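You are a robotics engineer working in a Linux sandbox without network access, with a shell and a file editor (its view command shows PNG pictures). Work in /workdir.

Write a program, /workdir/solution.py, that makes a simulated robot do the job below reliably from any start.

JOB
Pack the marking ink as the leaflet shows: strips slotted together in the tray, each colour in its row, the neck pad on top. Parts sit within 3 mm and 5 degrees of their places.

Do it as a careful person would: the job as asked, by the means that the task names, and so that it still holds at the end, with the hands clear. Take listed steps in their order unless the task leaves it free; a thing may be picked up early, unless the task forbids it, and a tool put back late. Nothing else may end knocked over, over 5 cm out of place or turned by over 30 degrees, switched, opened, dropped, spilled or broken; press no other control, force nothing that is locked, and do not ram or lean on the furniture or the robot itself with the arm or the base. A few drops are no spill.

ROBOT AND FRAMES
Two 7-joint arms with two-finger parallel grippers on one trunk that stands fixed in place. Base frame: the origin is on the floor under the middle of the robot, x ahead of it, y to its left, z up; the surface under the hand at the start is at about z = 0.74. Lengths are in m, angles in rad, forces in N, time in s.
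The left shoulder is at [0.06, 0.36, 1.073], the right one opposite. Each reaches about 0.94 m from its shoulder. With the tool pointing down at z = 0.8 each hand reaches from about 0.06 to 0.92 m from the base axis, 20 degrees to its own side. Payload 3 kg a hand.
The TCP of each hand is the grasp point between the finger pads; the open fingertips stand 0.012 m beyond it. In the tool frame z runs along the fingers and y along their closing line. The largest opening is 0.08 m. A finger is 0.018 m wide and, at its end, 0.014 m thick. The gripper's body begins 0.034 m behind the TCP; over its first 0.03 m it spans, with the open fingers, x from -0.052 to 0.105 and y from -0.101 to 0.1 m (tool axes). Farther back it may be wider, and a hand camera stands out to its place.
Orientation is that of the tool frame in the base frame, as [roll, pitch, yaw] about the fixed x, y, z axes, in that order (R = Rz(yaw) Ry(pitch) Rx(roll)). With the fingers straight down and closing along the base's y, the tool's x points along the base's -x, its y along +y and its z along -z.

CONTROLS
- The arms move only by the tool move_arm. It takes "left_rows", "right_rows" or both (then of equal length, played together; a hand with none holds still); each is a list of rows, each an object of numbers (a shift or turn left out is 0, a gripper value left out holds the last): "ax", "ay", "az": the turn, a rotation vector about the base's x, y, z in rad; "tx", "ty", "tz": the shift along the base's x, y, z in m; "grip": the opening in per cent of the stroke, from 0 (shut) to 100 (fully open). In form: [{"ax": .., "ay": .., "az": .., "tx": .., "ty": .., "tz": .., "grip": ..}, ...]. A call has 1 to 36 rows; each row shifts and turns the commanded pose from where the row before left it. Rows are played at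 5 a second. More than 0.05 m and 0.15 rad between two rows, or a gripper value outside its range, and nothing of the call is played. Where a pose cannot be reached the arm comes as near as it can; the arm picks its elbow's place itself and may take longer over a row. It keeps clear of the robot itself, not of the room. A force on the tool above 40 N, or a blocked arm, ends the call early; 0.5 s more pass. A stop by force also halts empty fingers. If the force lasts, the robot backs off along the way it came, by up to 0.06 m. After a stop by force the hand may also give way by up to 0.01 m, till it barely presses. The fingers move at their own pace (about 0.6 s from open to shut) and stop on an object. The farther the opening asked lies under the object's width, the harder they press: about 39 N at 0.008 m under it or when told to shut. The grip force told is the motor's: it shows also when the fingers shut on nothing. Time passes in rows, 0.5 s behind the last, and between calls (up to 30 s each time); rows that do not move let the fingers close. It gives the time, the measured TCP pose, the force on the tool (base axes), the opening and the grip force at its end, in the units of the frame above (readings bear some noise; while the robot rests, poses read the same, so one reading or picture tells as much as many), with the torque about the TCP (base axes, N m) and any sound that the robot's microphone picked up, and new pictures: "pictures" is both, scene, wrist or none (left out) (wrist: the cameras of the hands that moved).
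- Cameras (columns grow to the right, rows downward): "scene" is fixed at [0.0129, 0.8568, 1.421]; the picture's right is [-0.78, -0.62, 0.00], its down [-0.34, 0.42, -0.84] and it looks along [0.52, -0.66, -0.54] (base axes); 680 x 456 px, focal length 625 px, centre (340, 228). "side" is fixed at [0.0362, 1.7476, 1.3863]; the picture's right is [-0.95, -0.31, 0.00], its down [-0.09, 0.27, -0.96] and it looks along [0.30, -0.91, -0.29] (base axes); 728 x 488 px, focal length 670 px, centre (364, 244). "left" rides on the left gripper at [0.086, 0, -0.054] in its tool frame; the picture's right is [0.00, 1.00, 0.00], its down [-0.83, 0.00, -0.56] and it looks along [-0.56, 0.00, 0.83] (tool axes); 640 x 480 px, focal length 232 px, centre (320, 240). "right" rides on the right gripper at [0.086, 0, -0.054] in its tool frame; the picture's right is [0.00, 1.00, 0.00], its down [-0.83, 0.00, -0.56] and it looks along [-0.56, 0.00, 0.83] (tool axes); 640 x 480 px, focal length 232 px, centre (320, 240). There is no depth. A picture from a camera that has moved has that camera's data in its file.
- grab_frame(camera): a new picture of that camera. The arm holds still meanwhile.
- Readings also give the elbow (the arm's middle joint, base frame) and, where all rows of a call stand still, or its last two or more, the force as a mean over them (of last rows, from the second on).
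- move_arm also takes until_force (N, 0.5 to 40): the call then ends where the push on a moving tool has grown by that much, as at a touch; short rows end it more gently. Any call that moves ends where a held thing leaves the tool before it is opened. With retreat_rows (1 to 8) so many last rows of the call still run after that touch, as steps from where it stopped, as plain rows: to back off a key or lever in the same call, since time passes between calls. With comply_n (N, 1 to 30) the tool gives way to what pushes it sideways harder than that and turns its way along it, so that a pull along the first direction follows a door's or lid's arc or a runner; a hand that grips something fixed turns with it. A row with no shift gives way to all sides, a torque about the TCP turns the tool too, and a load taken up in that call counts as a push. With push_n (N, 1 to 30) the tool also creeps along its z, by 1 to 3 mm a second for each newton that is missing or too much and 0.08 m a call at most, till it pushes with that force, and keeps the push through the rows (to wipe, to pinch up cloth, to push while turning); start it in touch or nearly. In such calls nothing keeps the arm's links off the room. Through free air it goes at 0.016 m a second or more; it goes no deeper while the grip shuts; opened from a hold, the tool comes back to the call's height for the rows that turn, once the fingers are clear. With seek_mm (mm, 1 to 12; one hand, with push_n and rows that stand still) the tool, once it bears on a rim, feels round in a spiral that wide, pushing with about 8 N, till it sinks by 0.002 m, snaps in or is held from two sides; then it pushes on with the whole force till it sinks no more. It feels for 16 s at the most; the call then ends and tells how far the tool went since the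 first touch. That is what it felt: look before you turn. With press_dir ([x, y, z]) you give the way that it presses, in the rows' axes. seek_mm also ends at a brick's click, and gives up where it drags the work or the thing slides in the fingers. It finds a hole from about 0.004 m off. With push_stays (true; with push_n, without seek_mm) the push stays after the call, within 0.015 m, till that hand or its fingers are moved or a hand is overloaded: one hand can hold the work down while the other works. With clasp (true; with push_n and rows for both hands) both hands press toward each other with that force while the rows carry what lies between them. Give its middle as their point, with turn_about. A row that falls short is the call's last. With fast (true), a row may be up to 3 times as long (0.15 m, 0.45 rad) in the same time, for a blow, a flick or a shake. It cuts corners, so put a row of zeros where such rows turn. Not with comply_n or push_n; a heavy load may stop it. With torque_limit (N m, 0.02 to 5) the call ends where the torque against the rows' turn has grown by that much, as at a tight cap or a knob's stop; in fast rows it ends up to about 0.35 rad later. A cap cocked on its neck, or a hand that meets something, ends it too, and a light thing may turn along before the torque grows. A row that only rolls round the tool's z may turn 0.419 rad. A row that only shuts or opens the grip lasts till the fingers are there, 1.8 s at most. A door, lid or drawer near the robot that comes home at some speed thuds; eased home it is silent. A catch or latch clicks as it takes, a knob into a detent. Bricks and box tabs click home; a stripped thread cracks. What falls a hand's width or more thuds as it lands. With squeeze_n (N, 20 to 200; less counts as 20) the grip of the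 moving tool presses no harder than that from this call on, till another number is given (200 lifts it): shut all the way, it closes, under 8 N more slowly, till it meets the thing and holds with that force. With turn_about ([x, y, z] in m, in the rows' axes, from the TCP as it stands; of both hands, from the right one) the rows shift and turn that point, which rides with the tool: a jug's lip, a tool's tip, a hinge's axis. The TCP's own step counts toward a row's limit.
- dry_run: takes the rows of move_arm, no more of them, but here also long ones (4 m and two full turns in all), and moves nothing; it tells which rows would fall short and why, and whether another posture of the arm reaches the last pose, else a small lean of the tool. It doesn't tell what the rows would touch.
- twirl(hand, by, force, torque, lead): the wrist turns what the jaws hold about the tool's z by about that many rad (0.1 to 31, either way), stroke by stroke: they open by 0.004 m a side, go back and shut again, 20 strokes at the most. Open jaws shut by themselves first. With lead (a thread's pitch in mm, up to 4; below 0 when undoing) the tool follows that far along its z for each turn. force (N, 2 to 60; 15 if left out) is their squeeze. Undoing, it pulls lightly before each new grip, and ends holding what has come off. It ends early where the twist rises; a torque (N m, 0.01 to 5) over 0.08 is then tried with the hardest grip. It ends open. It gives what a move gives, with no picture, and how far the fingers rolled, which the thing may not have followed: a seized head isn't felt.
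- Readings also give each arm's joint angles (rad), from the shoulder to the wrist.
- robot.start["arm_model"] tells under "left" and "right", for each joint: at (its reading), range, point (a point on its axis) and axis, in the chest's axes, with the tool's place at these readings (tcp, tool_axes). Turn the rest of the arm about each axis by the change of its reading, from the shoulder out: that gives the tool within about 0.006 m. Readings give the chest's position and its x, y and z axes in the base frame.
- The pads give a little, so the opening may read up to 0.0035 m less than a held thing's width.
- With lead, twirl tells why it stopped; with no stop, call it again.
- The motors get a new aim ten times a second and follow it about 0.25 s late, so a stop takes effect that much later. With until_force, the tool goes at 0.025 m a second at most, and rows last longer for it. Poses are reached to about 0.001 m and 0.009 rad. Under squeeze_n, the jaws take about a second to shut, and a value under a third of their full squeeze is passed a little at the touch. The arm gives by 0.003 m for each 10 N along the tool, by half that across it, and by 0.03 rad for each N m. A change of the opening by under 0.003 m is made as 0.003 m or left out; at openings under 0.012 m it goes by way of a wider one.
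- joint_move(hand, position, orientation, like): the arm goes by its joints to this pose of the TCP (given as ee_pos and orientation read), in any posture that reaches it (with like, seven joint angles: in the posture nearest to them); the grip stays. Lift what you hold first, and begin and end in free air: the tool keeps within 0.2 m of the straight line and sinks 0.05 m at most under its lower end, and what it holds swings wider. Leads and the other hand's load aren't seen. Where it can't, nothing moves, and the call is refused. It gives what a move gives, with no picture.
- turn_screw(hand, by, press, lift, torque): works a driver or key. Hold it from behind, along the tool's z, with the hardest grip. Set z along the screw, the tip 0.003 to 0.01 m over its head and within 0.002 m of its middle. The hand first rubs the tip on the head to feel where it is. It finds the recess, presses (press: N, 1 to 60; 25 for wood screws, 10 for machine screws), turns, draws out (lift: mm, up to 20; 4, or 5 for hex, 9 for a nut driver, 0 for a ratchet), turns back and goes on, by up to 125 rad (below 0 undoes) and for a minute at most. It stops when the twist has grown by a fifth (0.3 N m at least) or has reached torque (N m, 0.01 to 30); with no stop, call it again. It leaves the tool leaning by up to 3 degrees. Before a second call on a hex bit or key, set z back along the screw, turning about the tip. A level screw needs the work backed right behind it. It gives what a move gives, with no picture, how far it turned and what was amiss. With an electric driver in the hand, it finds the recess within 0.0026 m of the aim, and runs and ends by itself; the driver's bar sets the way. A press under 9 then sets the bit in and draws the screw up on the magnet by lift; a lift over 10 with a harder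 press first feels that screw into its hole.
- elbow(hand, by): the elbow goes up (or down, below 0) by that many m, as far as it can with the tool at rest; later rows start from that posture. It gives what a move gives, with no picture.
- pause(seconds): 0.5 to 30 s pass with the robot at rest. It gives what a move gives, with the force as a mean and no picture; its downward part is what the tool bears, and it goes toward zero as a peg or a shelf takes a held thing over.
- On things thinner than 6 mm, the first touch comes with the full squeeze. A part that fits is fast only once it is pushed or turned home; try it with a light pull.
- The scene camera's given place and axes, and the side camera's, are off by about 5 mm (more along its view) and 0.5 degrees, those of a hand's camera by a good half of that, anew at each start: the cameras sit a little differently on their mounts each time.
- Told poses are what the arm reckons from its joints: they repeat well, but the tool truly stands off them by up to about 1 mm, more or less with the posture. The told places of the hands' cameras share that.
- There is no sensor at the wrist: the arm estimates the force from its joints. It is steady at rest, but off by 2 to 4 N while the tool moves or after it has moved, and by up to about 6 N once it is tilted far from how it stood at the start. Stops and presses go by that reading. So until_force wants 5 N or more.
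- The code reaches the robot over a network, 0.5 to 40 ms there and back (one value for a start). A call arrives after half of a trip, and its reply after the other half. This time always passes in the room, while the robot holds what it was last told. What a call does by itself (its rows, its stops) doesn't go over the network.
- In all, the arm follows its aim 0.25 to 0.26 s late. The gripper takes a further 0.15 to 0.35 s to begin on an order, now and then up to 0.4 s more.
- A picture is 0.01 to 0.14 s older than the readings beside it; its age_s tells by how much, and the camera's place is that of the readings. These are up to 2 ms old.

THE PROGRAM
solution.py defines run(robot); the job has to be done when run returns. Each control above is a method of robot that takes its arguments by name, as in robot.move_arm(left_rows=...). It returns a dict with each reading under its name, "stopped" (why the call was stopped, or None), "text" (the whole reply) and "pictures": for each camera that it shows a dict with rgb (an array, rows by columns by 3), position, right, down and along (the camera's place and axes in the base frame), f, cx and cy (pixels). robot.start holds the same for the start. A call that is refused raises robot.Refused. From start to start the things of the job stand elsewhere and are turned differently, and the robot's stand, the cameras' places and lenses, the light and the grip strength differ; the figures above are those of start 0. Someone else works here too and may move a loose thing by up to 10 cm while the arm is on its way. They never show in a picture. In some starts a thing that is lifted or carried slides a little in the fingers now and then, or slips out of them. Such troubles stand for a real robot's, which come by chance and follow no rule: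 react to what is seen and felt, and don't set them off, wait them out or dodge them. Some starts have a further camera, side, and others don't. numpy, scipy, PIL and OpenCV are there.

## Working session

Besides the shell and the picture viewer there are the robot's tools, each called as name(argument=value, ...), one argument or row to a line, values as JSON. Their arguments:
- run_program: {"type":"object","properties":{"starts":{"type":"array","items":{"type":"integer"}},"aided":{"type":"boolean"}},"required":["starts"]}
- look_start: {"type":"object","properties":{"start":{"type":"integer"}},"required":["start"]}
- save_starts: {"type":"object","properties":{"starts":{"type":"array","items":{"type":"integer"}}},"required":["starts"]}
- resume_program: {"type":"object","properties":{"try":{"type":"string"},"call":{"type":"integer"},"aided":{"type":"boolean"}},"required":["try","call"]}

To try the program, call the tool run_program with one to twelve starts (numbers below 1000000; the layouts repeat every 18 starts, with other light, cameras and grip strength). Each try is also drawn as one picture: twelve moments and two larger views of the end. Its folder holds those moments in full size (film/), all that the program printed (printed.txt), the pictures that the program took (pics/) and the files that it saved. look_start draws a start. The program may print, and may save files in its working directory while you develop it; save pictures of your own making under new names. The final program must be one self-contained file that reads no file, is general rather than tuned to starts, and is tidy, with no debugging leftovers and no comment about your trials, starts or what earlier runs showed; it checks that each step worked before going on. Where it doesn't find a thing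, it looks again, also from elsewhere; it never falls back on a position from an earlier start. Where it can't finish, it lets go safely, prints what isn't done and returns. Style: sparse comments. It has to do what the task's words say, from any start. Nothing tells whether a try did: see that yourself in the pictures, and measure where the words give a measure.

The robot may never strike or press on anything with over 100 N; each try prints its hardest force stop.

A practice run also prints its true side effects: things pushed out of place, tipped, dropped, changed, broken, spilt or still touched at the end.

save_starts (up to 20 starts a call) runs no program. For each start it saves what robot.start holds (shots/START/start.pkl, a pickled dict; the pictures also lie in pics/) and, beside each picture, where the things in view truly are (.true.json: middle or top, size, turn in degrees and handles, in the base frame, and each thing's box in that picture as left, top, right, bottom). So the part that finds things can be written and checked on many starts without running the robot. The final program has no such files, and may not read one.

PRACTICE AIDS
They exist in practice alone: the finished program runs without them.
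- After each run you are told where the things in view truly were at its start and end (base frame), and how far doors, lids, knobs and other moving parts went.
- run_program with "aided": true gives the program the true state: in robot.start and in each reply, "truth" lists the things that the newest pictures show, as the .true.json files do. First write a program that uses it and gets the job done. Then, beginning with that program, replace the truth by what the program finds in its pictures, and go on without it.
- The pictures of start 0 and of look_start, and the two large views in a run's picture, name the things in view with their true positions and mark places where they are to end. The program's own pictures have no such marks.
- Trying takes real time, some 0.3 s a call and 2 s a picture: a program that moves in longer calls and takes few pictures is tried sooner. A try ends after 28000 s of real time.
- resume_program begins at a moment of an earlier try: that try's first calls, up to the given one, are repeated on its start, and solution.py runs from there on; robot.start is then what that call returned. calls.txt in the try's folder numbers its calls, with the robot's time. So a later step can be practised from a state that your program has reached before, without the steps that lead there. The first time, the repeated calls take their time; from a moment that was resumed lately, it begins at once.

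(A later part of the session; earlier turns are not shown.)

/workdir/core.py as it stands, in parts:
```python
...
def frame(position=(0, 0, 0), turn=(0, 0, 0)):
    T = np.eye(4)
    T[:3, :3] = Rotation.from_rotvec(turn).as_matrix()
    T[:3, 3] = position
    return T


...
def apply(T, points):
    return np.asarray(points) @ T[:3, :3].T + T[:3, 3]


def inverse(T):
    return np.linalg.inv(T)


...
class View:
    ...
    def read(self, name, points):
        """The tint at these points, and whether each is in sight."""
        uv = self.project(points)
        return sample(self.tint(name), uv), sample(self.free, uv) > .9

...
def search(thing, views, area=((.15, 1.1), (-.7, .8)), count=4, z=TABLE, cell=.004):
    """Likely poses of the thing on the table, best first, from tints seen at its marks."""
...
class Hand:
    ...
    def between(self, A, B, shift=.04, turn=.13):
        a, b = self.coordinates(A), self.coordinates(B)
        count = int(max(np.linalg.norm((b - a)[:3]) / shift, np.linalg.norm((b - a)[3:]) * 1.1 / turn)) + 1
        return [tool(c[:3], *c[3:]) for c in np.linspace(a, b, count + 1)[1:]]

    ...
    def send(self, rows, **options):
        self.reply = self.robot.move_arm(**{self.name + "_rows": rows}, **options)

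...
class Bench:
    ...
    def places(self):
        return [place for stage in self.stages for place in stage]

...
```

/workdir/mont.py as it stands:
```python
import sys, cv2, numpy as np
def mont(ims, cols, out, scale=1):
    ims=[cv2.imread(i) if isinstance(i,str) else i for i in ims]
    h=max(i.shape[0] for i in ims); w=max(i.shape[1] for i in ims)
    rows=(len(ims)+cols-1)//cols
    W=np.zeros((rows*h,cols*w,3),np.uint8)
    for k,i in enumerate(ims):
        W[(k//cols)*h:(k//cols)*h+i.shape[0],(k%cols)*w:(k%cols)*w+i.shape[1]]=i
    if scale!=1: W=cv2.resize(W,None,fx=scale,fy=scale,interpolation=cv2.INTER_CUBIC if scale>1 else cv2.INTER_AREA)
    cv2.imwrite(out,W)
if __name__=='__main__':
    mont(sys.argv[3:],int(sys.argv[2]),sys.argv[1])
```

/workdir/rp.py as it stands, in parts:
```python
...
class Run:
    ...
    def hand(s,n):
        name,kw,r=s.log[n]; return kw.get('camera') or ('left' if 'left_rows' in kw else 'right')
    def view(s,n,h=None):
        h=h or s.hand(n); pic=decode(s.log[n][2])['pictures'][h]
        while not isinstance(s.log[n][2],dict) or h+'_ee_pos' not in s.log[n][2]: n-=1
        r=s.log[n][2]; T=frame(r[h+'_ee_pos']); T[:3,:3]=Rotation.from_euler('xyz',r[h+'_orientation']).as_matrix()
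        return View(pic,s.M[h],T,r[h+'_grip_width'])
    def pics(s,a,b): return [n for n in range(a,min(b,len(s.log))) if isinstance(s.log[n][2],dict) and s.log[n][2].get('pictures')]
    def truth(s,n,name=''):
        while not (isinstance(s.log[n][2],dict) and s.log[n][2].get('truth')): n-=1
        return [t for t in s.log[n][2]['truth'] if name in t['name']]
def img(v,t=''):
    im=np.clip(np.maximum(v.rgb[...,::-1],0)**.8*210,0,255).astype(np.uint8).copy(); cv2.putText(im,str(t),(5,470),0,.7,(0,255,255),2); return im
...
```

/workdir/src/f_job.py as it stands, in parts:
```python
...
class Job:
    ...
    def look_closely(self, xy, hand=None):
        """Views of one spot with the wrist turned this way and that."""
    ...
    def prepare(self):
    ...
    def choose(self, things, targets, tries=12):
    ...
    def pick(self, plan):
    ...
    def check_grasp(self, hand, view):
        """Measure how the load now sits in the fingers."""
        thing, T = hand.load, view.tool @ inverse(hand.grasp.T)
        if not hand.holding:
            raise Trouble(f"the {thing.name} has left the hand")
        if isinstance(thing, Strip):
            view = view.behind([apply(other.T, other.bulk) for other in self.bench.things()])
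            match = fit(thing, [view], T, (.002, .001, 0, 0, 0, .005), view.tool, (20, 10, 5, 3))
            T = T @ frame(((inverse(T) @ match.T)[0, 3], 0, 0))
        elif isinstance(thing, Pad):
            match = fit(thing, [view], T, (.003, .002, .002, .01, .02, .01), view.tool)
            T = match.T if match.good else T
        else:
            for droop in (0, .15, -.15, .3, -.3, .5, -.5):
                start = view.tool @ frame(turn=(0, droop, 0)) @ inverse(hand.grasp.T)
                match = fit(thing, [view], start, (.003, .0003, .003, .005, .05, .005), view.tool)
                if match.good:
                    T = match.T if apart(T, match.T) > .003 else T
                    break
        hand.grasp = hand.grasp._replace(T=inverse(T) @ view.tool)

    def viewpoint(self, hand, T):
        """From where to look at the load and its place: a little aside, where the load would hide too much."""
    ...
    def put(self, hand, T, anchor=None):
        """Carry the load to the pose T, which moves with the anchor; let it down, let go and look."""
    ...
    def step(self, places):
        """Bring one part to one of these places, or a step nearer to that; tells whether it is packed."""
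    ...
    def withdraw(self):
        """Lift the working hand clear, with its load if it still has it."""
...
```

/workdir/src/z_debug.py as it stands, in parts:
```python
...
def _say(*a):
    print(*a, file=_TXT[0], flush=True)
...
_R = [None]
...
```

```bash
cd /workdir && grep -h "check_grasp.*bottle" runs/01[12]_*/dbg.txt | awk '{s=substr($6,2); if (s<0.75 || $0 ~ /tilt [1-9]/) print}' | cut -c1-150; echo; awk '$1>=140 && $1<=232 || /dry/' runs/012_start10/dbg.txt | grep -v -E "locate|take_stock|refresh tray" | cut -c1-150 | head -50
```

```text
79 162s check_grasp black bottle s0.62 c0.07 h43 [-0.2 0.0 -0.7 -1.6 15.1 0.0] w23.2 true [-0.1 -0.3 0.0] tilt 0
103 214s check_grasp black bottle s0.64 c0.06 h44 [-0.2 0.1 -0.7 -0.7 11.2 0.0] w22.9 true [-0.2 -0.4 0.1] tilt 0
115 238s check_grasp black bottle s0.73 c0.04 h47 [1.1 0.1 -1.3 -1.2 -1.8 0.0] w22.9 true [0.1 -0.0 -0.1] tilt 0
126 257s check_grasp blue bottle s0.74 c0.04 h48 [-0.4 0.0 -1.0 -0.7 20.7 0.0] w23.2 true [0.7 1.1 -0.2] tilt 0
137 276s check_grasp blue bottle s0.91 c0.02 h61 [0.2 -0.3 -1.2 3.9 10.4 0.0] w23.2 true [0.3 -0.3 -0.5] tilt 1
183 362s check_grasp red bottle s0.70 c0.04 h49 [-0.5 0.2 0.3 -2.9 10.8 0.3] w23.5 true [0.3 0.3 -0.0] tilt 0
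91 200s check_grasp black bottle s0.96 c0.00 h23 [1.0 -0.2 0.3 1.0 9.8 0.3] w23.4 true [1.0 0.7 0.2] tilt 1
133 293s check_grasp blue bottle s0.60 c0.05 h41 [3.5 -0.1 -1.6 1.6 116.2 0.2] w23.2 true [-0.4 0.0 -0.4] tilt 0
180 408s check_grasp blue bottle s0.38 c0.00 h21 [-0.1 -0.0 -0.0 0.1 -2.9 -0.0] w23.0 true [-4.1 0.6 -0.9] tilt 0
193 451s check_grasp blue bottle s1.00 c0.00 h20 [1.0 0.1 -0.0 0.2 12.1 0.0] w23.0 true [0.8 -0.0 0.0] tilt 9
204 470s check_grasp blue bottle s0.41 c0.00 h13 [0.2 -0.1 0.5 -0.0 -0.9 -0.0] w23.2 true [1.3 -0.4 0.2] tilt 0
216 497s check_grasp green bottle s0.65 c0.00 h44 [0.6 0.1 -0.3 -1.1 -10.2 0.0] w23.4
227 534s check_grasp blue bottle s0.83 c0.08 h122 [0.0 0.3 1.5 -0.4 20.9 5.8] w38.8 true [-0.3 -0.3 1.5] tilt 90
249 583s check_grasp blue bottle s0.70 c0.00 h50 [0.3 0.1 -0.6 -2.1 4.9 0.3] w23.0 true [-0.2 0.5 -0.1] tilt 0
260 602s check_grasp red bottle s0.57 c0.00 h43 [1.1 0.0 0.0 0.7 -16.7 -0.1] w23.5 true [-0.4 0.1 -0.1] tilt 1
272 629s check_grasp red bottle s0.45 c0.00 h15 [-0.3 -0.1 -0.5 -0.0 0.2 -0.0] w23.5 true [-0.5 0.4 0.2] tilt 0
295 680s check_grasp red bottle s0.63 c0.00 h17 [-0.0 0.1 -0.3 0.0 1.0 0.0] w23.4 true [-0.8 -0.4 -0.1] tilt 0
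307 706s check_grasp green bottle s0.67 c0.04 h48 [1.4 0.1 -0.6 -1.2 -0.2 0.2] w23.4
331 763s check_grasp green bottle s0.84 c0.00 h84 [-0.6 -0.1 0.8 1.1 3.2 -0.8] w23.2 true [0.2 -0.8 0.4] tilt 1
343 791s check_grasp green bottle s0.41 c0.00 h14 [-0.5 0.1 -1.0 0.1 1.6 0.1] w23.2 true [-0.3 0.4 0.1] tilt 1
91 187s check_grasp black bottle s0.39 c0.18 h27 [-1.8 -0.0 -1.4 0.1 -27.1 -0.0] w23.7 true [-16.8 -0.1 0.1] tilt 0
99 213s check_grasp black bottle s1.00 c0.00 h19 [0.7 -0.2 2.5 0.4 -0.5 0.2] w23.7 true [-16.8 0.7 0.3] tilt 27
123 273s check_grasp black bottle s0.70 c0.00 h31 [-0.7 0.1 -1.5 -0.4 -30.0 -0.4] w23.0 true [15.4 0.2 13.7] tilt 0
179 465s check_grasp black bottle s0.84 c0.05 h97 [-1.5 -0.4 0.7 1.5 33.6 -4.3] w23.1 true [-0.1 0.4 -1.0] tilt 92
135 261s check_grasp blue bottle s0.91 c0.05 h61 [-1.0 -0.5 0.3 6.2 18.5 0.1] w23.2 true [1.3 -0.0 -0.3] tilt 1
168 316s check_grasp red bottle s0.91 c0.03 h60 [0.7 -0.2 -1.0 1.0 -0.1 -0.0] w23.0 true [1.3 0.2 -0.8] tilt 1
90 201s check_grasp black bottle s0.71 c0.04 h50 [0.3 0.1 -0.7 -1.3 -2.2 0.2] w23.4 true [-0.3 0.7 -0.5] tilt 0
134 288s check_grasp blue bottle s0.70 c0.06 h49 [1.0 -0.2 0.6 2.6 -11.8 -0.3] w23.0 true [0.0 0.3 0.2] tilt 0
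178 379s check_grasp red bottle s0.88 c0.09 h21 [-1.9 -0.0 0.8 0.9 -25.5 0.2] w23.4 true [-1.2 0.5 -3.1] tilt 10
196 421s check_grasp red bottle s0.39 c0.00 h16 [1.4 -0.1 2.7 0.3 31.1 0.6] w23.4 true [1.8 0.6 0.9] tilt 0
136 274s check_grasp blue bottle s0.68 c0.07 h53 [0.7 -0.1 -0.4 1.3 -8.1 -0.1] w23.6 true [-0.1 -0.9 0.3] tilt 0
181 364s check_grasp red bottle s0.66 c0.00 h29 [-1.1 -0.2 -2.1 0.3 -41.9 0.5] w23.6 true [10.1 0.2 10.8] tilt 0
201 411s check_grasp red bottle s0.68 c0.02 h52 [-0.0 -0.1 0.2 1.6 -10.5 -0.2] w23.2 true [-0.8 -0.6 0.3] tilt 0
224 454s check_grasp green bottle s0.77 c0.06 h51 [0.4 -0.2 -0.0 2.2 -3.4 -0.3] w23.6 true [1.3 0.7 -0.5] tilt 1
80 161s check_grasp black bottle s0.91 c0.00 h60 [0.3 -0.1 -0.7 -0.1 -5.9 -0.0] w23.4 true [-1.2 -0.8 -0.0] tilt 1
157 296s check_grasp red bottle s0.85 c0.07 h57 [1.0 -0.2 -0.4 3.4 1.1 0.0] w23.0 true [0.9 -0.9 -0.3] tilt 1
90 186s check_grasp black bottle s0.48 c0.00 h15 [-0.8 -0.1 -1.3 -0.1 2.7 -0.1] w23.0 true [0.1 0.6 -0.4] tilt 0
112 241s check_grasp black bottle s0.71 c0.00 h15 [0.2 0.1 1.3 0.1 -1.7 0.0] w23.5 true [-3.6 0.4 -2.0] tilt 8
131 283s check_grasp black bottle s0.51 c0.00 h18 [-0.6 0.1 -0.8 0.1 1.5 0.1] w23.2 true [0.0 0.1 -0.5] tilt 1
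143 311s check_grasp blue bottle s0.59 c0.17 h38 [-0.1 -0.2 -1.4 1.9 9.5 -0.1] w23.4 true [0.9 1.4 -0.8] tilt 1
177 398s check_grasp blue bottle s0.73 c0.02 h48 [0.9 -0.2 -0.1 3.2 1.2 -0.0] w23.5 true [1.2 0.7 0.1] tilt 0
201 448s check_grasp blue bottle s0.65 c0.00 h28 [0.7 -0.0 0.8 0.1 37.7 -0.0] w22.5 true [-5.7 0.2 -11.9] tilt 1
220 490s check_grasp blue bottle s0.64 c0.05 h41 [-0.3 -0.2 1.2 4.1 1.8 -0.0] w23.2 true [0.3 0.5 -0.5] tilt 0
231 510s check_grasp red bottle s0.57 c0.18 h37 [-0.0 -0.1 -0.2 2.0 2.5 0.0] w23.2 true [0.4 0.6 -0.5] tilt 0
242 528s check_grasp red bottle s0.63 c0.05 h41 [0.3 -0.0 -1.2 0.8 6.6 -0.0] w23.0 true [-0.3 1.3 -0.0] tilt 0
254 551s check_grasp red bottle s0.66 c0.04 h47 [0.5 0.1 0.4 -2.2 -1.2 0.0] w23.5 true [0.4 0.5 -0.3] tilt 0
276 588s check_grasp green bottle s0.97 c0.01 h67 [0.7 -0.1 -0.6 3.3 -9.5 0.0] w23.5 true [-0.6 -0.8 -0.2] tilt 1
288 614s check_grasp green bottle s0.63 c0.22 h39 [-3.4 -0.0 -1.7 0.7 -85.9 -0.1] w23.2

141 308s feel 0.0 F[-1.5, -1.0, 0.4]
141 308s refresh blue bottle (0.5033,-0.2854,0.7400,0.0) s0.96 c0.02 h143 d0.1
155 340s survey odd: [('blue ', [0.622, -0.116, 0.76], 148.0, 90)] seen blu0.621,-0.115!z0.761,t90,h58
156 340s choose == right blue bottle grasp 0.30 lean -0.30/-0.30 roll 0.00 pick 0.660 put 0.710
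157 349s refresh blue bottle (0.8030,-0.3398,0.7400,0.0) s0.95 c0.00 h35 d0.8
159 353s feel 0.0 F[0.4, 0.0, 2.0]
159 353s refresh blue bottle (0.8034,-0.3403,0.7400,0.0) s1.00 c0.00 h66 d0.7
173 389s survey odd: [('blue ', [0.622, -0.116, 0.76], 148.0, 90)] seen blu0.621,-0.115!z0.761,t90,h58
174 389s choose == right blue bottle grasp 0.30 lean -0.30/-0.30 roll -0.00 pick 0.661 put 0.711
175 398s refresh blue bottle (0.7961,-0.3401,0.7400,0.0) s1.00 c0.00 h37 d0.8
177 402s feel 0.0 F[-0.3, 0.4, 0.9]
177 402s refresh blue bottle (0.7959,-0.3411,0.7400,0.0) s1.00 c0.00 h76 d1.0
180 408s check_grasp blue bottle s0.38 c0.00 h21 [-0.1 -0.0 -0.0 0.1 -2.9 -0.0] w23.0 true [-4.1 0.6 -0.9] tilt 0
192 443s survey odd: [('blue ', [0.598, -0.114, 1.002], -48.0, 17), ('blue ', [0.622, -0.116, 0.76], 148.0, 90)] seen blu0.621,-0.115!z0.762,t90,h58
193 451s check_grasp blue bottle s1.00 c0.00 h20 [1.0 0.1 -0.0 0.2 12.1 0.0] w23.0 true [0.8 -0.0 0.0] tilt 9
195 456s feel 3.4 F[1.7, 1.0, 0.1]
198 459s choose == right blue bottle grasp 0.30 lean -0.30/-0.30 roll 0.00 pick 0.654 put 0.711
199 461s refresh blue bottle (0.7970,-0.3388,0.7400,82.5) s1.00 c0.00 h37 d1.5
201 464s feel 0.0 F[0.2, 0.1, -1.0]
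201 464s refresh blue bottle (0.7970,-0.3391,0.7400,82.5) s0.99 c0.00 h72 d0.2
204 470s check_grasp blue bottle s0.41 c0.00 h13 [0.2 -0.1 0.5 -0.0 -0.9 -0.0] w23.2 true [1.3 -0.4 0.2] tilt 0
206 475s feel 0.0 F[0.4, 0.7, 3.4]
208 477s seated blue bottle True
210 484s choose == left green bottle grasp 0.00 lean -0.00/-0.00 roll 0.00 pick 0.609 put 0.424
211 488s refresh green bottle (0.5645,-0.1197,0.7400,0.0) s0.88 c0.00 h38 d0.7
213 492s feel 0.0 F[0.6, -1.5, 0.4]
213 492s refresh green bottle (0.5647,-0.1198,0.7400,0.0) s0.88 c0.00 h119 d0.2
216 497s check_grasp green bottle s0.65 c0.00 h44 [0.6 0.1 -0.3 -1.1 -10.2 0.0] w23.4
218 502s feel 3.0 F[-1.5, 0.0, 1.0]
220 505s shift RELAY True gre0.560,0.260
220 505s shift RELAY False blu0.621,-0.115!z0.762,t90,h58
221 505s choose == left blue bottle grasp 1.57 lean -0.00/0.00 roll 0.00 pick 0.657 put 0.660
222 521s refresh blue bottle (0.5961,-0.1569,0.7618,58.1) s0.71 c0.00 h70 d1.1
224 524s feel 0.0 F[-0.3, -0.2, 1.1]
224 524s refresh blue bottle (0.5957,-0.1566,0.7618,57.4) s0.80 c0.10 h129 d0.5
227 534s check_grasp blue bottle s0.83 c0.08 h122 [0.0 0.3 1.5 -0.4 20.9 5.8] w38.8 true [-0.3 -0.3 1.5] tilt 90
229 539s feel 5.0 F[-2.0, -2.2, -1.3]
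231 541s shift RELAY True blu0.595,-0.110!z0.760,t90,h-135
232 541s choose == left blue bottle grasp 0.80 lean -0.77/0.80 roll -0.00 pick 0.654 put 0.657
```

```bash
cd /workdir && python - <<'E'
from rp import *
R=Run('012_start12')
print(R.log[68][2]['text'][:400])
print([t for t in R.truth(92,'strip')][-1])
ns=R.pics(69,93); print(ns)
mont([img(R.view(n),n) for n in ns[2:8]],3,'v/a.png')
E
```

```text
clock: 150.1
left_ee_pos: [0.619, 0.2895, 0.9105]
left_orientation: [3.142, 0.0, 3.126]
left_contact_force: [0.6, 0.5, -0.7]
left_wrist_torque: [-0.06, 0.12, -0.07]
left_grip_width: 0.0
left_grip_force: 23.2
left_joint angles: [-0.393, 0.309, 0.524, 2.162, -0.232, 0.723, 0.271]
left_elbow: [0.2281, 0.385, 1.3519]
right_ee_pos: [0.3294, -0.4992, 1.1204]
right_orientation: [3.14, -0.002, -3.14]
righ
{'name': 'short strip', 'centre': [0.582, 0.292, 0.778], 'size': [0.136, 0.003, 0.066], 'yaw': -175.0, 'tilt': 73, 'foot_top_z': [0.739, 0.818]}
[71, 72, 74, 75, 77, 78, 79, 80, 81, 82, 83, 85, 86, 88, 89, 90, 91, 92]
```

View /workdir/v/a.png

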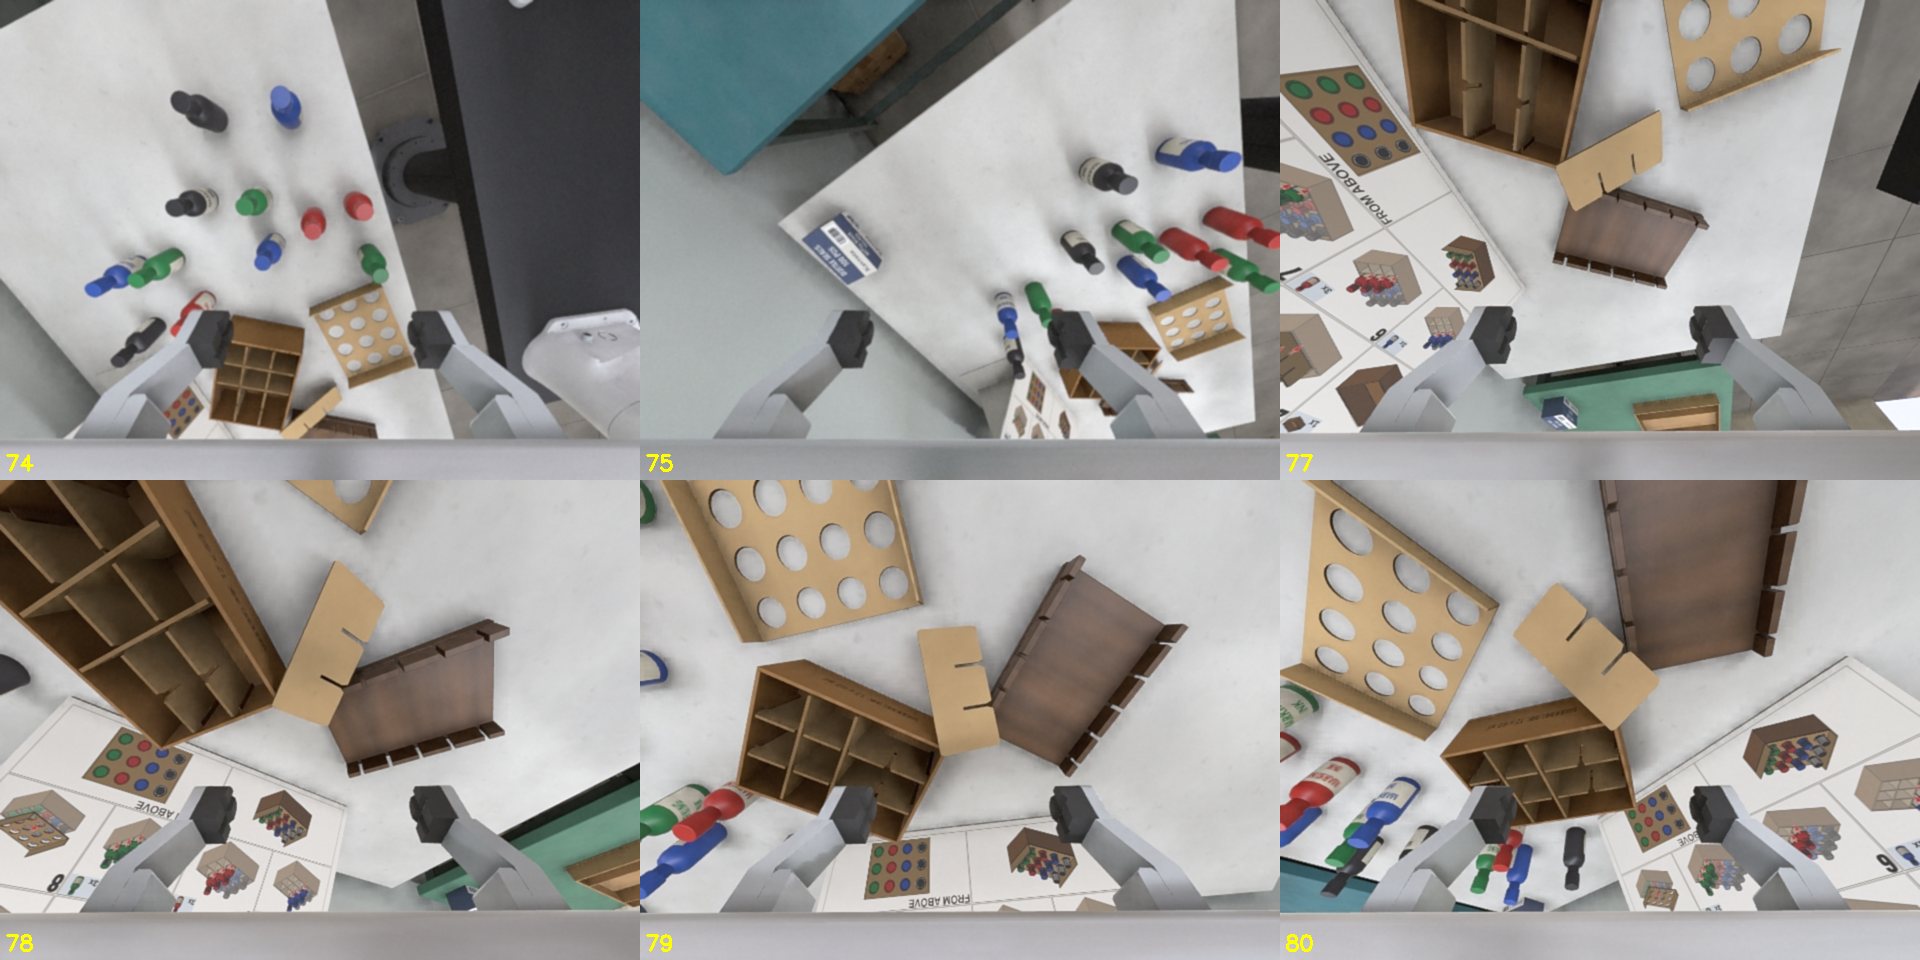

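```bash
cd /workdir && ls runs | sed 's/_start/:/' | tr '\n' ' ' | cut -c1-900; echo; python - <<'E'
import glob,pickle,re
for d in sorted(glob.glob('runs/0*_start*')):
    try: t=open(d+'/dbg.txt').read().splitlines()
    except: continue
    n=0
    for l in t:
        if '==' in l: n+=1; what=l.split('==')[1][:26]
        if 'stop:' in l and 'left the tool' in l: print(d[5:],n,what,re.search(r'\d+\.\d',l).group(),re.search(r'row \d+',l).group())
E
```

```text
002:0 004:0 004:1 005:18 005:19 005:20 005:21 005:22 005:23 005:24 005:25 005:26 005:27 005:28 005:29 006:0 006:4 006:5 006:7 007:0 007:4 008:1 008:10 008:11 008:12 008:13 008:2 008:3 008:5 008:6 008:7 008:8 008:9 009:3 010:14 010:15 010:16 010:17 010:2 010:6 011:14 012:10 012:12 012:15 012:16 012:17 012:2 012:6 012:7 

007_start0 6  left black bottle lean -0 171.9 row 4
008_start1 7  left black bottle lean -0 186.4 row 5
008_start10 13  right blue bottle lean -0 339.7 row 14
008_start12 16  right red bottle lean -0. 392.6 row 3
008_start3 11  right blue bottle lean 0. 276.6 row 5
008_start5 15  right red bottle lean 0.1 361.5 row 5
008_start7 13  left red bottle lean -0.0 314.0 row 8
011_start14 7  left black bottle grasp 0 178.0 row 4
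012_start10 12  left blue bottle grasp 0. 311.8 row 6
012_start10 13  right blue bottle grasp 0 354.9 row 4
012_start12 5  left short strip grasp 0. 150.1 row 9
012_start16 17  right green bottle grasp  367.4 row 4
012_start7 12  left blue bottle grasp 0. 327.5 row 4
```

```bash
cd /workdir && for s in 17:160:190 7:95:120 2:183:190 10:104:110; do IFS=: read n a b <<<$s; echo "-- $n"; awk -v a=$a -v b=$b '$1>=a && $1<=b' runs/012_start$n/dbg.txt | grep -v -E "locate|take_stock|refresh tray|feel 0.0" | cut -c1-140; done
```

```text
-- 17
160 333s seated red bottle True
162 337s choose == right red bottle grasp 0.42 lean -0.42/-0.42 roll 0.00 pick 0.657 put 0.691
163 341s refresh red bottle (0.7677,-0.1520,0.7400,0.0) s0.94 c0.00 h34 d2.1
165 344s refresh red bottle (0.7673,-0.1522,0.7400,0.0) s0.97 c0.00 h76 d0.4
168 351s check_grasp red bottle s0.81 c0.00 h21 [-0.9 -0.1 0.1 0.7 -6.4 0.2] w23.4 true [-3.3 1.1 -2.0] tilt 0
170 354s feel 66.9 F[-0.8, -1.0, -0.5]
176 372s survey odd: [('red m', [0.345, -0.499, 1.083], 179.0, 25)] seen 
178 379s check_grasp red bottle s0.88 c0.09 h21 [-1.9 -0.0 0.8 0.9 -25.5 0.2] w23.4 true [-1.2 0.5 -3.1] tilt 10
180 384s feel 3.0 F[-0.8, -0.6, 0.0]
183 386s choose == right red bottle grasp 0.42 lean -0.42/-0.42 roll 0.00 pick 0.659 put 0.691
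184 388s refresh red bottle (0.7628,-0.1394,0.7400,105.0) s1.00 c0.00 h35 d13.5
189 402s survey odd: [] seen 
190 402s choose == left red bottle grasp 0.60 lean -0.60/-0.60 roll 0.00 pick 0.686 put 0.640
-- 7
96 198s choose == right black bottle grasp 0.42 lean -0.42/-0.42 roll 0.00 pick 0.656 put 0.692
97 203s refresh black bottle (0.8056,-0.1692,0.7400,0.0) s0.95 c0.00 h36 d0.9
99 206s refresh black bottle (0.8056,-0.1695,0.7400,0.0) s0.99 c0.00 h73 d0.3
102 212s check_grasp black bottle s0.80 c0.00 h20 [-1.4 0.1 -0.1 -0.1 -11.9 -0.0] w23.5 true [-3.8 0.3 -2.1] tilt 0
104 214s feel 67.3 F[-0.3, 2.2, 0.8]
110 232s survey odd: [('black', [0.346, -0.5, 1.083], -36.0, 24)] seen 
112 241s check_grasp black bottle s0.71 c0.00 h15 [0.2 0.1 1.3 0.1 -1.7 0.0] w23.5 true [-3.6 0.4 -2.0] tilt 8
114 246s feel 4.3 F[-1.5, 1.8, 1.6]
117 248s choose == right black bottle grasp 0.42 lean -0.42/-0.42 roll 0.00 pick 0.656 put 0.692
118 250s refresh black bottle (0.7939,-0.1578,0.7400,127.5) s1.00 c0.00 h36 d16.3
-- 2
183 369s feel 4.8 F[-0.6, -0.3, 0.3]
185 372s shift RELAY True red0.500,0.005
187 376s choose == left red bottle grasp 0.12 lean 0.12/0.12 roll -0.00 pick 0.456 put 0.675
188 379s refresh red bottle (0.5000,0.0050,0.7400,37.5) s0.00 c1.00 h0 d0.0
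-- 10
104 227s feel 5.2 F[-0.2, 2.7, 1.3]
106 229s shift RELAY True bla0.665,-0.085
108 233s choose == left black bottle grasp 0.00 lean -0.00/-0.00 roll 0.00 pick 0.664 put 0.677
109 238s refresh black bottle (0.6551,-0.0890,0.7400,22.5) s1.00 c0.00 h42 d10.6
```

```bash
cd /workdir && python - <<'E'
from rp import *
for d,a,b,name in (('012_start2',174,193,'red'),('012_start10',95,110,'black')):
    R=Run(d); print(d)
    print('\n'.join(l[:130] for l in R.txt.splitlines() if l.split()[0].isdigit() and a<=int(l.split()[0])<=b and ('==' in l or 'check' in l)))
    for n in range(a,b):
        nm,kw,r=R.log[n]
        if nm!='move_arm': continue
        h=R.hand(n); p=np.array(r[h+'_ee_pos'])
        tr=min(r.get('truth') or [dict(name='',centre=[9,9,9])],key=lambda t:np.linalg.norm(np.array(t['centre'])-p)+(name not in t['name']))
        if np.linalg.norm(np.array(tr['centre'])-p)<.3: print(n,h[0],p,np.round(r[h+'_orientation'],2),r[h+'_grip_width'],r[h+'_contact_force'],tr['centre'],tr['tilt'],'pic' if r.get('pictures') else '')
E
```

```text
012_start2
175 346s choose == right red bottle grasp 0.60 lean -0.60/-0.60 roll 0.00 pick 0.705 put 0.616
181 364s check_grasp red bottle s0.66 c0.00 h29 [-1.1 -0.2 -2.1 0.3 -41.9 0.5] w23.6 true [10.1 0.2 10.8] tilt 0
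187 376s choose == left red bottle grasp 0.12 lean 0.12/0.12 roll -0.00 pick 0.456 put 0.675
176 r [ 0.9171 -0.1545  0.9433] [-3.14 -0.6   0.01] 0.0378 [-0.5, 0.7, 0.2] [0.918, -0.154, 0.788] 0 pic
177 r [ 0.9026 -0.1544  0.8531] [-3.14 -0.6  -0.  ] 0.0378 [0.2, 0.8, -0.2] [0.918, -0.154, 0.788] 0 
178 r [ 0.9198 -0.1545  0.8281] [-3.14 -0.6  -0.  ] 0.0378 [-0.4, 0.9, -0.8] [0.918, -0.154, 0.788] 0 pic
179 r [ 0.9199 -0.1545  0.8282] [-3.14 -0.6  -0.  ] 0.0236 [-0.4, 0.9, -0.8] [0.918, -0.154, 0.788] 0 
180 r [ 0.9195 -0.1546  0.9423] [-3.14 -0.6  -0.  ] 0.0236 [-0.3, 1.3, -1.7] [0.918, -0.154, 0.902] 0 
181 r [0.499  0.004  0.9429] [ 3.14 -0.6  -2.48] 0.0236 [0.3, -1.2, -0.6] [0.5, 0.005, 0.903] 0 pic
182 r [0.4983 0.0029 0.9021] [-3.14 -0.94 -2.49] 0.0236 [-1.9, -0.4, 0.3] [0.488, -0.004, 0.864] 19 
183 r [0.4979 0.0032 0.8297] [-3.14 -0.94 -2.49] 0.0236 [-0.6, -0.3, 0.3] [0.488, -0.004, 0.791] 19 
184 r [0.4979 0.0032 0.8297] [-3.14 -0.94 -2.49] 0.0315 [-0.8, -0.4, 0.1] [0.47, -0.022, 0.788] 0 
185 r [0.4975 0.0029 0.9422] [-3.14 -0.94 -2.49] 0.0315 [-1.3, -0.1, 0.1] [0.47, -0.022, 0.788] 0 pic
188 l [0.5004 0.0047 0.9421] [-3.14  0.12  2.49] 0.0376 [-2.0, 2.5, 1.3] [0.47, -0.022, 0.788] 0 pic
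192 r [ 0.4197 -0.0991  1.06  ] [ 3.14 -0.3  -1.94] 0.08 [-1.8, 0.2, -0.3] [0.47, -0.022, 0.788] 0 pic
012_start10
96 207s choose == right black bottle grasp 0.30 lean -0.30/-0.30 roll 0.00 pick 0.685 put 0.642
102 222s check_grasp black bottle s1.00 c0.00 h20 [2.1 0.0 0.1 0.7 30.9 0.3] w23.0 true [2.7 0.1 1.1] tilt 0
108 233s choose == left black bottle grasp 0.00 lean -0.00/-0.00 roll 0.00 pick 0.664 put 0.677
95 r [0.7484 0.1169 0.9418] [-3.14 -0.3   0.34] 0.0323 [1.0, 1.0, 0.6] [0.75, 0.116, 0.792] 0 pic
97 r [ 0.8721 -0.283   0.9417] [-3.14 -0.3  -0.53] 0.0384 [0.1, -0.1, -0.2] [0.873, -0.283, 0.788] 0 pic
98 r [ 0.8658 -0.2773  0.8565] [-3.14 -0.3  -0.52] 0.0384 [-0.9, 1.0, 0.8] [0.873, -0.283, 0.788] 0 
99 r [ 0.8724 -0.2815  0.8278] [-3.14 -0.3  -0.52] 0.0384 [0.5, -1.3, -0.6] [0.873, -0.283, 0.788] 0 pic
100 r [ 0.8723 -0.2817  0.8278] [-3.14 -0.3  -0.52] 0.023 [0.3, -1.5, -0.7] [0.874, -0.283, 0.788] 0 
101 r [ 0.8726 -0.2819  0.9422] [ 3.14 -0.3  -0.52] 0.023 [0.0, 0.2, 1.2] [0.874, -0.283, 0.903] 1 
102 r [ 0.6657 -0.0838  0.9423] [ 3.14 -0.3  -2.74] 0.023 [2.0, 1.2, -0.3] [0.665, -0.084, 0.903] 0 pic
103 r [ 0.6666 -0.0841  0.901 ] [-3.14 -0.42 -2.75] 0.023 [0.6, 1.1, 0.7] [0.661, -0.086, 0.862] 7 
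104 r [ 0.6677 -0.0838  0.8292] [-3.14 -0.42 -2.75] 0.023 [-0.2, 2.7, 1.3] [0.662, -0.086, 0.79] 7 
105 r [ 0.6677 -0.084   0.8291] [-3.14 -0.42 -2.75] 0.0319 [1.4, 0.2, 1.4] [0.656, -0.089, 0.788] 0 
106 r [ 0.6679 -0.0833  0.9413] [-3.14 -0.42 -2.75] 0.0319 [0.7, 0.3, 0.3] [0.656, -0.089, 0.788] 0 pic
109 l [ 0.6656 -0.0852  0.9423] [3.14 0.   2.48] 0.0375 [-0.4, -0.7, -1.0] [0.656, -0.089, 0.788] 0 pic
```

```bash
cd /workdir && cat > t32.py <<'E'
from rp import *
import glob,sys
tot=0
for d in sorted(sum([glob.glob(f'runs/{g}_start*') for g in sys.argv[1:]],[])):
    L=read(d[5:]); held={}
    for n,(nm,kw,r) in enumerate(L):
        if nm!='move_arm' or not isinstance(r,dict) or not r.get('truth'): continue
        h='left' if 'left_rows' in kw else 'right'; rows=kw[h+'_rows']
        T=frame(r[h+'_ee_pos']); T[:3,:3]=Rotation.from_euler('xyz',r[h+'_orientation']).as_matrix()
        t=min(r['truth'],key=lambda t:np.linalg.norm(t['centre']-T[:3,3])+('tray' in t['name']))
        rel=apply(inverse(T),t['centre'])
        if rows==[{'grip':0.0}]:
            if np.linalg.norm(rel)<.07 and r[h+'_grip_width']>.001: held[h]=(n,t['name'],rel,0); tot+=1
        elif h in held:
            if r[h+'_grip_force']<5 or r[h+'_grip_width']<.001 or 'until_force' in kw: held.pop(h); continue
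            n0,name,rel0,told=held[h]
            if t['name']==name and not told and .03>np.linalg.norm(rel-rel0)>.0026: print(d[5:],n0,n,name[:12],np.round((rel-rel0)*1000,1),'tilt',t['tilt'],'w',r[h+'_grip_width']); held[h]=(n0,name,rel0,1)
print(tot)
E
python t32.py 007 008 009 011 012
```

```text
007_start4 32 33 long strip [2.3 0.9 4.6] tilt 4 w 0.0022
008_start1 32 33 long strip [-0.2  0.2  2.7] tilt 0 w 0.0025
323
```

```bash
cd /workdir && python - <<'E'
p='src/f_job.py'; s=open(p).read()
a=s.index("        else:\n            for droop in"); b=s.index("        hand.grasp = hand.grasp._replace(T=inverse(T) @ view.tool)")
s=s[:a]+s[b:]
open(p,'w').write(s)
E
cat probe.py; cat > p2.py <<'E'
def _probe(robot):
    job=Job(robot); job.prepare(); bench=job.bench
    rng=np.random.default_rng(int(np.asarray(robot.start['pictures']['left']['rgb']).sum()))
    k=rng.integers(0,3)
    for i in range(5):
        stage=next(s for s in bench.stages if not all(p.part for p in s)); places=[p for p in stage if not p.part]
        try:
            if i<k: job.step(places); continue
            things=[t for t in bench.loose if t.name==places[0].name]
            plan=job.choose(things,[bench.tray.T@p.at for p in places]); hand=plan.hand
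            job.pick(plan); places[plan.index].part=plan.thing
            goal=job.viewpoint(hand,plan.put@inverse(plan.grasp.T))
            rows=hand.rows([hand.aim]+hand.between(hand.aim,goal)+[goal])
            j=int(rng.integers(0,len(rows))*rng.random()**.5); rows[j]['grip']=30
            hand.send(rows); hand.aim=hand.T; hand.load=bench.held=None
            xy=(plan.pick[:2,3]*(1-min(1,(j+1)/len(rows)))+goal[:2,3]*min(1,(j+1)/len(rows)))
            n=_R[0].n; job.look_closely(xy)
            _say('DROP',n,_R[0].n,plan.thing.name,j,len(rows),[(t['centre'],t['yaw'],t['tilt']) for t in _R[0].truth if 'strip' in t['name'] and t['tilt']>2])
        except Exception as e:
            _say('FAIL',repr(e)); job.withdraw()
E
python probe.py p2.py
```

```text
# usage: python probe.py body.py  -> solution.py = core + debug recorder + body (defines _probe(robot))
import sys
s=open('core.py').read()+open('src/z_debug.py').read()+'\n'+open(sys.argv[1]).read()+'\n_run=_probe\n'
open('solution.py','w').write(s)
```

run_program(
  starts=[30,31,32,33,34],
  aided=true,
)

```text
start 30: the program ran to its end; ended at 173 s after 70 calls; force stops 0; side effects: none; picture: runs/013_start30/film.png
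truly, at the start (base frame, m): bottle tray middle [0.645, 0.154, 0.775], turned -124.0 degrees; long strip middle [0.629, 0.393, 0.785], turned -125.0 degrees; long strip middle [0.662, 0.371, 0.785], turned -125.0 degrees; short strip middle [0.531, 0.462, 0.785], turned -125.0 degrees; short strip middle [0.564, 0.439, 0.785], turned -125.0 degrees; short strip middle [0.596, 0.416, 0.785], turned -125.0 degrees; black marking ink bottle middle [0.807, 0.001, 0.788], turned 62.0 degrees; black marking ink bottle middle [0.592, -0.185, 0.788], turned -71.0 degrees; black marking ink bottle middle [0.52, -0.29, 0.788], turned 57.0 degrees; blue marking ink bottle middle [0.765, -0.122, 0.788], turned -18.0 degrees; blue marking ink bottle middle [0.516, -0.073, 0.788], turned -124.0 degrees; blue marking ink bottle middle [0.41, -0.254, 0.788], turned -44.0 degrees; red marking ink bottle middle [0.686, -0.015, 0.788], turned -130.0 degrees; red marking ink bottle middle [0.433, -0.092, 0.788], turned -170.0 degrees; red marking ink bottle middle [0.36, -0.092, 0.788], turned -154.0 degrees; green marking ink bottle middle [0.366, 0.004, 0.788], turned 132.0 degrees
truly, at the end (base frame, m): bottle tray middle [0.645, 0.154, 0.775], turned -124.0 degrees; long strip middle [0.614, 0.249, 0.773], turned -125.0 degrees; long strip middle [0.657, 0.369, 0.775], turned -156.0 degrees; short strip middle [0.588, 0.133, 0.787], turned 146.0 degrees; short strip middle [0.517, 0.351, 0.765], turned -109.0 degrees; short strip middle [0.596, 0.417, 0.785], turned -125.0 degrees; black marking ink bottle middle [0.807, 0.001, 0.788], turned 62.0 degrees; black marking ink bottle middle [0.592, -0.185, 0.788], turned -71.0 degrees; black marking ink bottle middle [0.52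, -0.29, 0.788], turned 57.0 degrees; blue marking ink bottle middle [0.765, -0.122, 0.788], turned -18.0 degrees; blue marking ink bottle middle [0.516, -0.073, 0.788], turned -124.0 degrees; blue marking ink bottle middle [0.41, -0.254, 0.788], turned -44.0 degrees; red marking ink bottle middle [0.686, -0.015, 0.788], turned -130.0 degrees; red marking ink bottle middle [0.433, -0.092, 0.788], turned -170.0 degrees; red marking ink bottle middle [0.36, -0.092, 0.788], turned -154.0 degrees; green marking ink bottle middle [0.366, 0.004, 0.788], turned 132.0 degrees

start 31: the program ran to its end; ended at 86 s after 45 calls; force stops 0; side effects: none; picture: runs/013_start31/film.png
truly, at the start (base frame, m): bottle tray middle [0.673, 0.014, 0.775], turned -96.0 degrees; long strip middle [0.706, 0.28, 0.785], turned -83.0 degrees; long strip middle [0.746, 0.285, 0.785], turned -83.0 degrees; short strip middle [0.587, 0.267, 0.785], turned -83.0 degrees; short strip middle [0.627, 0.271, 0.785], turned -83.0 degrees; short strip middle [0.666, 0.276, 0.785], turned -83.0 degrees; black marking ink bottle middle [0.637, -0.251, 0.788], turned -164.0 degrees; black marking ink bottle middle [0.808, -0.309, 0.788], turned -82.0 degrees; black marking ink bottle middle [0.54, -0.32, 0.788], turned -140.0 degrees; blue marking ink bottle middle [0.703, -0.336, 0.788], turned 57.0 degrees; blue marking ink bottle middle [0.544, -0.431, 0.788], turned 100.0 degrees; blue marking ink bottle middle [0.375, -0.335, 0.788], turned 121.0 degrees; red marking ink bottle middle [0.468, -0.319, 0.788], turned 15.0 degrees; red marking ink bottle middle [0.803, -0.048, 0.788], turned -41.0 degrees; red marking ink bottle middle [0.518, -0.158, 0.788],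 turned 23.0 degrees; green marking ink bottle middle [0.433, -0.221, 0.788], turned -43.0 degrees
truly, at the end (base frame, m): bottle tray middle [0.673, 0.014, 0.775], turned -96.0 degrees; long strip middle [0.743, 0.281, 0.798], turned -84.0 degrees; long strip middle [0.762, 0.287, 0.785], turned -84.0 degrees; short strip middle [0.602, 0.268, 0.785], turned -84.0 degrees; short strip middle [0.642, 0.273, 0.785], turned -84.0 degrees; short strip middle [0.682, 0.277, 0.785], turned -84.0 degrees; black marking ink bottle middle [0.637, -0.251, 0.788], turned -164.0 degrees; black marking ink bottle middle [0.808, -0.309, 0.788], turned -82.0 degrees; black marking ink bottle middle [0.54, -0.32, 0.788], turned -140.0 degrees; blue marking ink bottle middle [0.703, -0.336, 0.788], turned 57.0 degrees; blue marking ink bottle middle [0.544, -0.431, 0.788], turned 100.0 degrees; blue marking ink bottle middle [0.375, -0.335, 0.788], turned 121.0 degrees; red marking ink bottle middle [0.468, -0.319, 0.788], turned 15.0 degrees; red marking ink bottle middle [0.803, -0.048, 0.788], turned -41.0 degrees; red marking ink bottle middle [0.518, -0.158, 0.788], turned 23.0 degrees; green marking ink bottle middle [0.433, -0.221, 0.788], turned -43.0 degrees

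start 32: the program ran to its end; ended at 159 s after 76 calls; force stops 0; side effects: none; picture: runs/013_start32/film.png
truly, at the start (base frame, m): bottle tray middle [0.647, 0.095, 0.775], turned 83.0 degrees; long strip middle [0.663, 0.367, 0.785], turned -87.0 degrees; long strip middle [0.703, 0.369, 0.785], turned -87.0 degrees; short strip middle [0.543, 0.359, 0.785], turned -87.0 degrees; short strip middle [0.583, 0.362, 0.785], turned -87.0 degrees; short strip middle [0.623, 0.364, 0.785], turned -87.0 degrees; black marking ink bottle middle [0.555, -0.176, 0.788], turned -156.0 degrees; black marking ink bottle middle [0.45, -0.229, 0.788], turned -115.0 degrees; black marking ink bottle middle [0.778, -0.259, 0.788], turned 143.0 degrees; blue marking ink bottle middle [0.643, -0.171, 0.788], turned 143.0 degrees; blue marking ink bottle middle [0.349, -0.174, 0.788], turned 137.0 degrees; blue marking ink bottle middle [0.459, -0.148, 0.788], turned -112.0 degrees; red marking ink bottle middle [0.688, -0.259, 0.788], turned 69.0 degrees; red marking ink bottle middle [0.793, -0.064, 0.788], turned 26.0 degrees; red marking ink bottle middle [0.52, -0.313, 0.788], turned 58.0 degrees; green marking ink bottle middle [0.633, -0.049, 0.788], turned -168.0 degrees
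truly, at the end (base frame, m): bottle tray middle [0.647, 0.095, 0.775], turned 83.0 degrees; long strip middle [0.624, 0.097, 0.777], turned -97.0 degrees; long strip middle [0.671, 0.092, 0.777], turned -97.0 degrees; short strip middle [0.571, 0.245, 0.76], turned -21.0 degrees; short strip middle [0.543, 0.197, 0.781], turned -14.0 degrees; short strip middle [0.628, 0.352, 0.797], turned -95.0 degrees; black marking ink bottle middle [0.555, -0.176, 0.788], turned -156.0 degrees; black marking ink bottle middle [0.45, -0.229, 0.788], turned -115.0 degrees; black marking ink bottle middle [0.778, -0.259, 0.788], turned 143.0 degrees; blue marking ink bottle middle [0.643, -0.171, 0.788], turned 143.0 degrees; blue marking ink bottle middle [0.349, -0.174, 0.788], turned 137.0 degrees; blue marking ink bottle middle [0.459, -0.148, 0.788], turned -112.0 degrees; red marking ink bottle middle [0.688, -0.259, 0.788], turned 69.0 degrees; red marking ink bottle middle [0.793, -0.064, 0.788], turned 26.0 degrees; red marking ink bottle middle [0.52, -0.313, 0.788], turned 58.0 degrees; green marking ink bottle middle [0.633, -0.049, 0.788], turned -168.0 degrees

start 33: the program ran to its end; ended at 165 s after 76 calls; force stops 0; side effects: none; picture: runs/013_start33/film.png
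truly, at the start (base frame, m): bottle tray middle [0.677, 0.136, 0.775], turned -178.0 degrees; long strip middle [0.656, 0.351, 0.785], turned -90.0 degrees; long strip middle [0.696, 0.351, 0.785], turned -90.0 degrees; short strip middle [0.536, 0.352, 0.785], turned -90.0 degrees; short strip middle [0.576, 0.351, 0.785], turned -90.0 degrees; short strip middle [0.616, 0.351, 0.785], turned -90.0 degrees; black marking ink bottle middle [0.824, -0.131, 0.788], turned 9.0 degrees; black marking ink bottle middle [0.66, -0.163, 0.788], turned -24.0 degrees; black marking ink bottle middle [0.719, -0.235, 0.788], turned -169.0 degrees; blue marking ink bottle middle [0.636, -0.071, 0.788], turned 86.0 degrees; blue marking ink bottle middle [0.821, -0.207, 0.788], turned -5.0 degrees; blue marking ink bottle middle [0.597, -0.382, 0.788], turned -20.0 degrees; red marking ink bottle middle [0.685, -0.36, 0.788], turned -62.0 degrees; red marking ink bottle middle [0.622, 0.0, 0.788], turned -103.0 degrees; red marking ink bottle middle [0.531, -0.247, 0.788], turned -144.0 degrees; green marking ink bottle middle [0.446, -0.107, 0.788], turned -14.0 degrees
truly, at the end (base frame, m): bottle tray middle [0.678, 0.135, 0.775], turned -178.0 degrees; long strip middle [0.678, 0.158, 0.777], turned 2.0 degrees; long strip middle [0.639, 0.193, 0.812], turned -39.0 degrees; short strip middle [0.658, 0.24, 0.807], turned -103.0 degrees; short strip middle [0.725, 0.298, 0.772], turned -109.0 degrees; short strip middle [0.677, 0.325, 0.779], turned -82.0 degrees; black marking ink bottle middle [0.824, -0.131, 0.788], turned 9.0 degrees; black marking ink bottle middle [0.66, -0.163, 0.788], turned -24.0 degrees; black marking ink bottle middle [0.719, -0.235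, 0.788], turned -169.0 degrees; blue marking ink bottle middle [0.636, -0.071, 0.788], turned 86.0 degrees; blue marking ink bottle middle [0.821, -0.207, 0.788], turned -5.0 degrees; blue marking ink bottle middle [0.597, -0.382, 0.788], turned -20.0 degrees; red marking ink bottle middle [0.685, -0.36, 0.788], turned -62.0 degrees; red marking ink bottle middle [0.622, 0.0, 0.788], turned -103.0 degrees; red marking ink bottle middle [0.531, -0.247, 0.788], turned -144.0 degrees; green marking ink bottle middle [0.446, -0.107, 0.788], turned -14.0 degrees

start 34: the program ran to its end; ended at 153 s after 75 calls; force stops 0; side effects: none; picture: runs/013_start34/film.png
truly, at the start (base frame, m): bottle tray middle [0.648, -0.021, 0.775], turned -91.0 degrees; long strip middle [0.711, 0.324, 0.785], turned -69.0 degrees; long strip middle [0.749, 0.338, 0.785], turned -69.0 degrees; short strip middle [0.6, 0.28, 0.785], turned -69.0 degrees; short strip middle [0.637, 0.295, 0.785], turned -69.0 degrees; short strip middle [0.674, 0.309, 0.785], turned -69.0 degrees; black marking ink bottle middle [0.873, -0.2, 0.788], turned 76.0 degrees; black marking ink bottle middle [0.554, -0.271, 0.788], turned 98.0 degrees; black marking ink bottle middle [0.756, -0.419, 0.788], turned 171.0 degrees; blue marking ink bottle middle [0.643, -0.345, 0.788], turned -60.0 degrees; blue marking ink bottle middle [0.568, -0.338, 0.788], turned 49.0 degrees; blue marking ink bottle middle [0.505, -0.177, 0.788], turned -135.0 degrees; red marking ink bottle middle [0.801, -0.215, 0.788], turned 172.0 degrees; red marking ink bottle middle [0.733, -0.225, 0.788], turned -145.0 degrees; red marking ink bottle middle [0.465, -0.379, 0.788], turned 38.0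 degrees; green marking ink bottle middle [0.438, -0.313, 0.788], turned 89.0 degrees
truly, at the end (base frame, m): bottle tray middle [0.65, -0.023, 0.775], turned -91.0 degrees; long strip middle [0.626, -0.023, 0.777], turned -91.0 degrees; long strip middle [0.673, -0.024, 0.777], turned -91.0 degrees; short strip middle [0.6, 0.106, 0.774], turned -22.0 degrees; short strip middle [0.572, 0.232, 0.749], turned -81.0 degrees; short strip middle [0.613, 0.004, 0.811], turned -18.0 degrees; black marking ink bottle middle [0.873, -0.2, 0.788], turned 76.0 degrees; black marking ink bottle middle [0.554, -0.271, 0.788], turned 98.0 degrees; black marking ink bottle middle [0.756, -0.419, 0.788], turned 171.0 degrees; blue marking ink bottle middle [0.643, -0.345, 0.788], turned -60.0 degrees; blue marking ink bottle middle [0.568, -0.338, 0.788], turned 49.0 degrees; blue marking ink bottle middle [0.505, -0.177, 0.788], turned -135.0 degrees; red marking ink bottle middle [0.801, -0.215, 0.788], turned 172.0 degrees; red marking ink bottle middle [0.733, -0.225, 0.788], turned -145.0 degrees; red marking ink bottle middle [0.465, -0.379, 0.788], turned 38.0 degrees; green marking ink bottle middle [0.438, -0.313, 0.788], turned 89.0 degrees
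```

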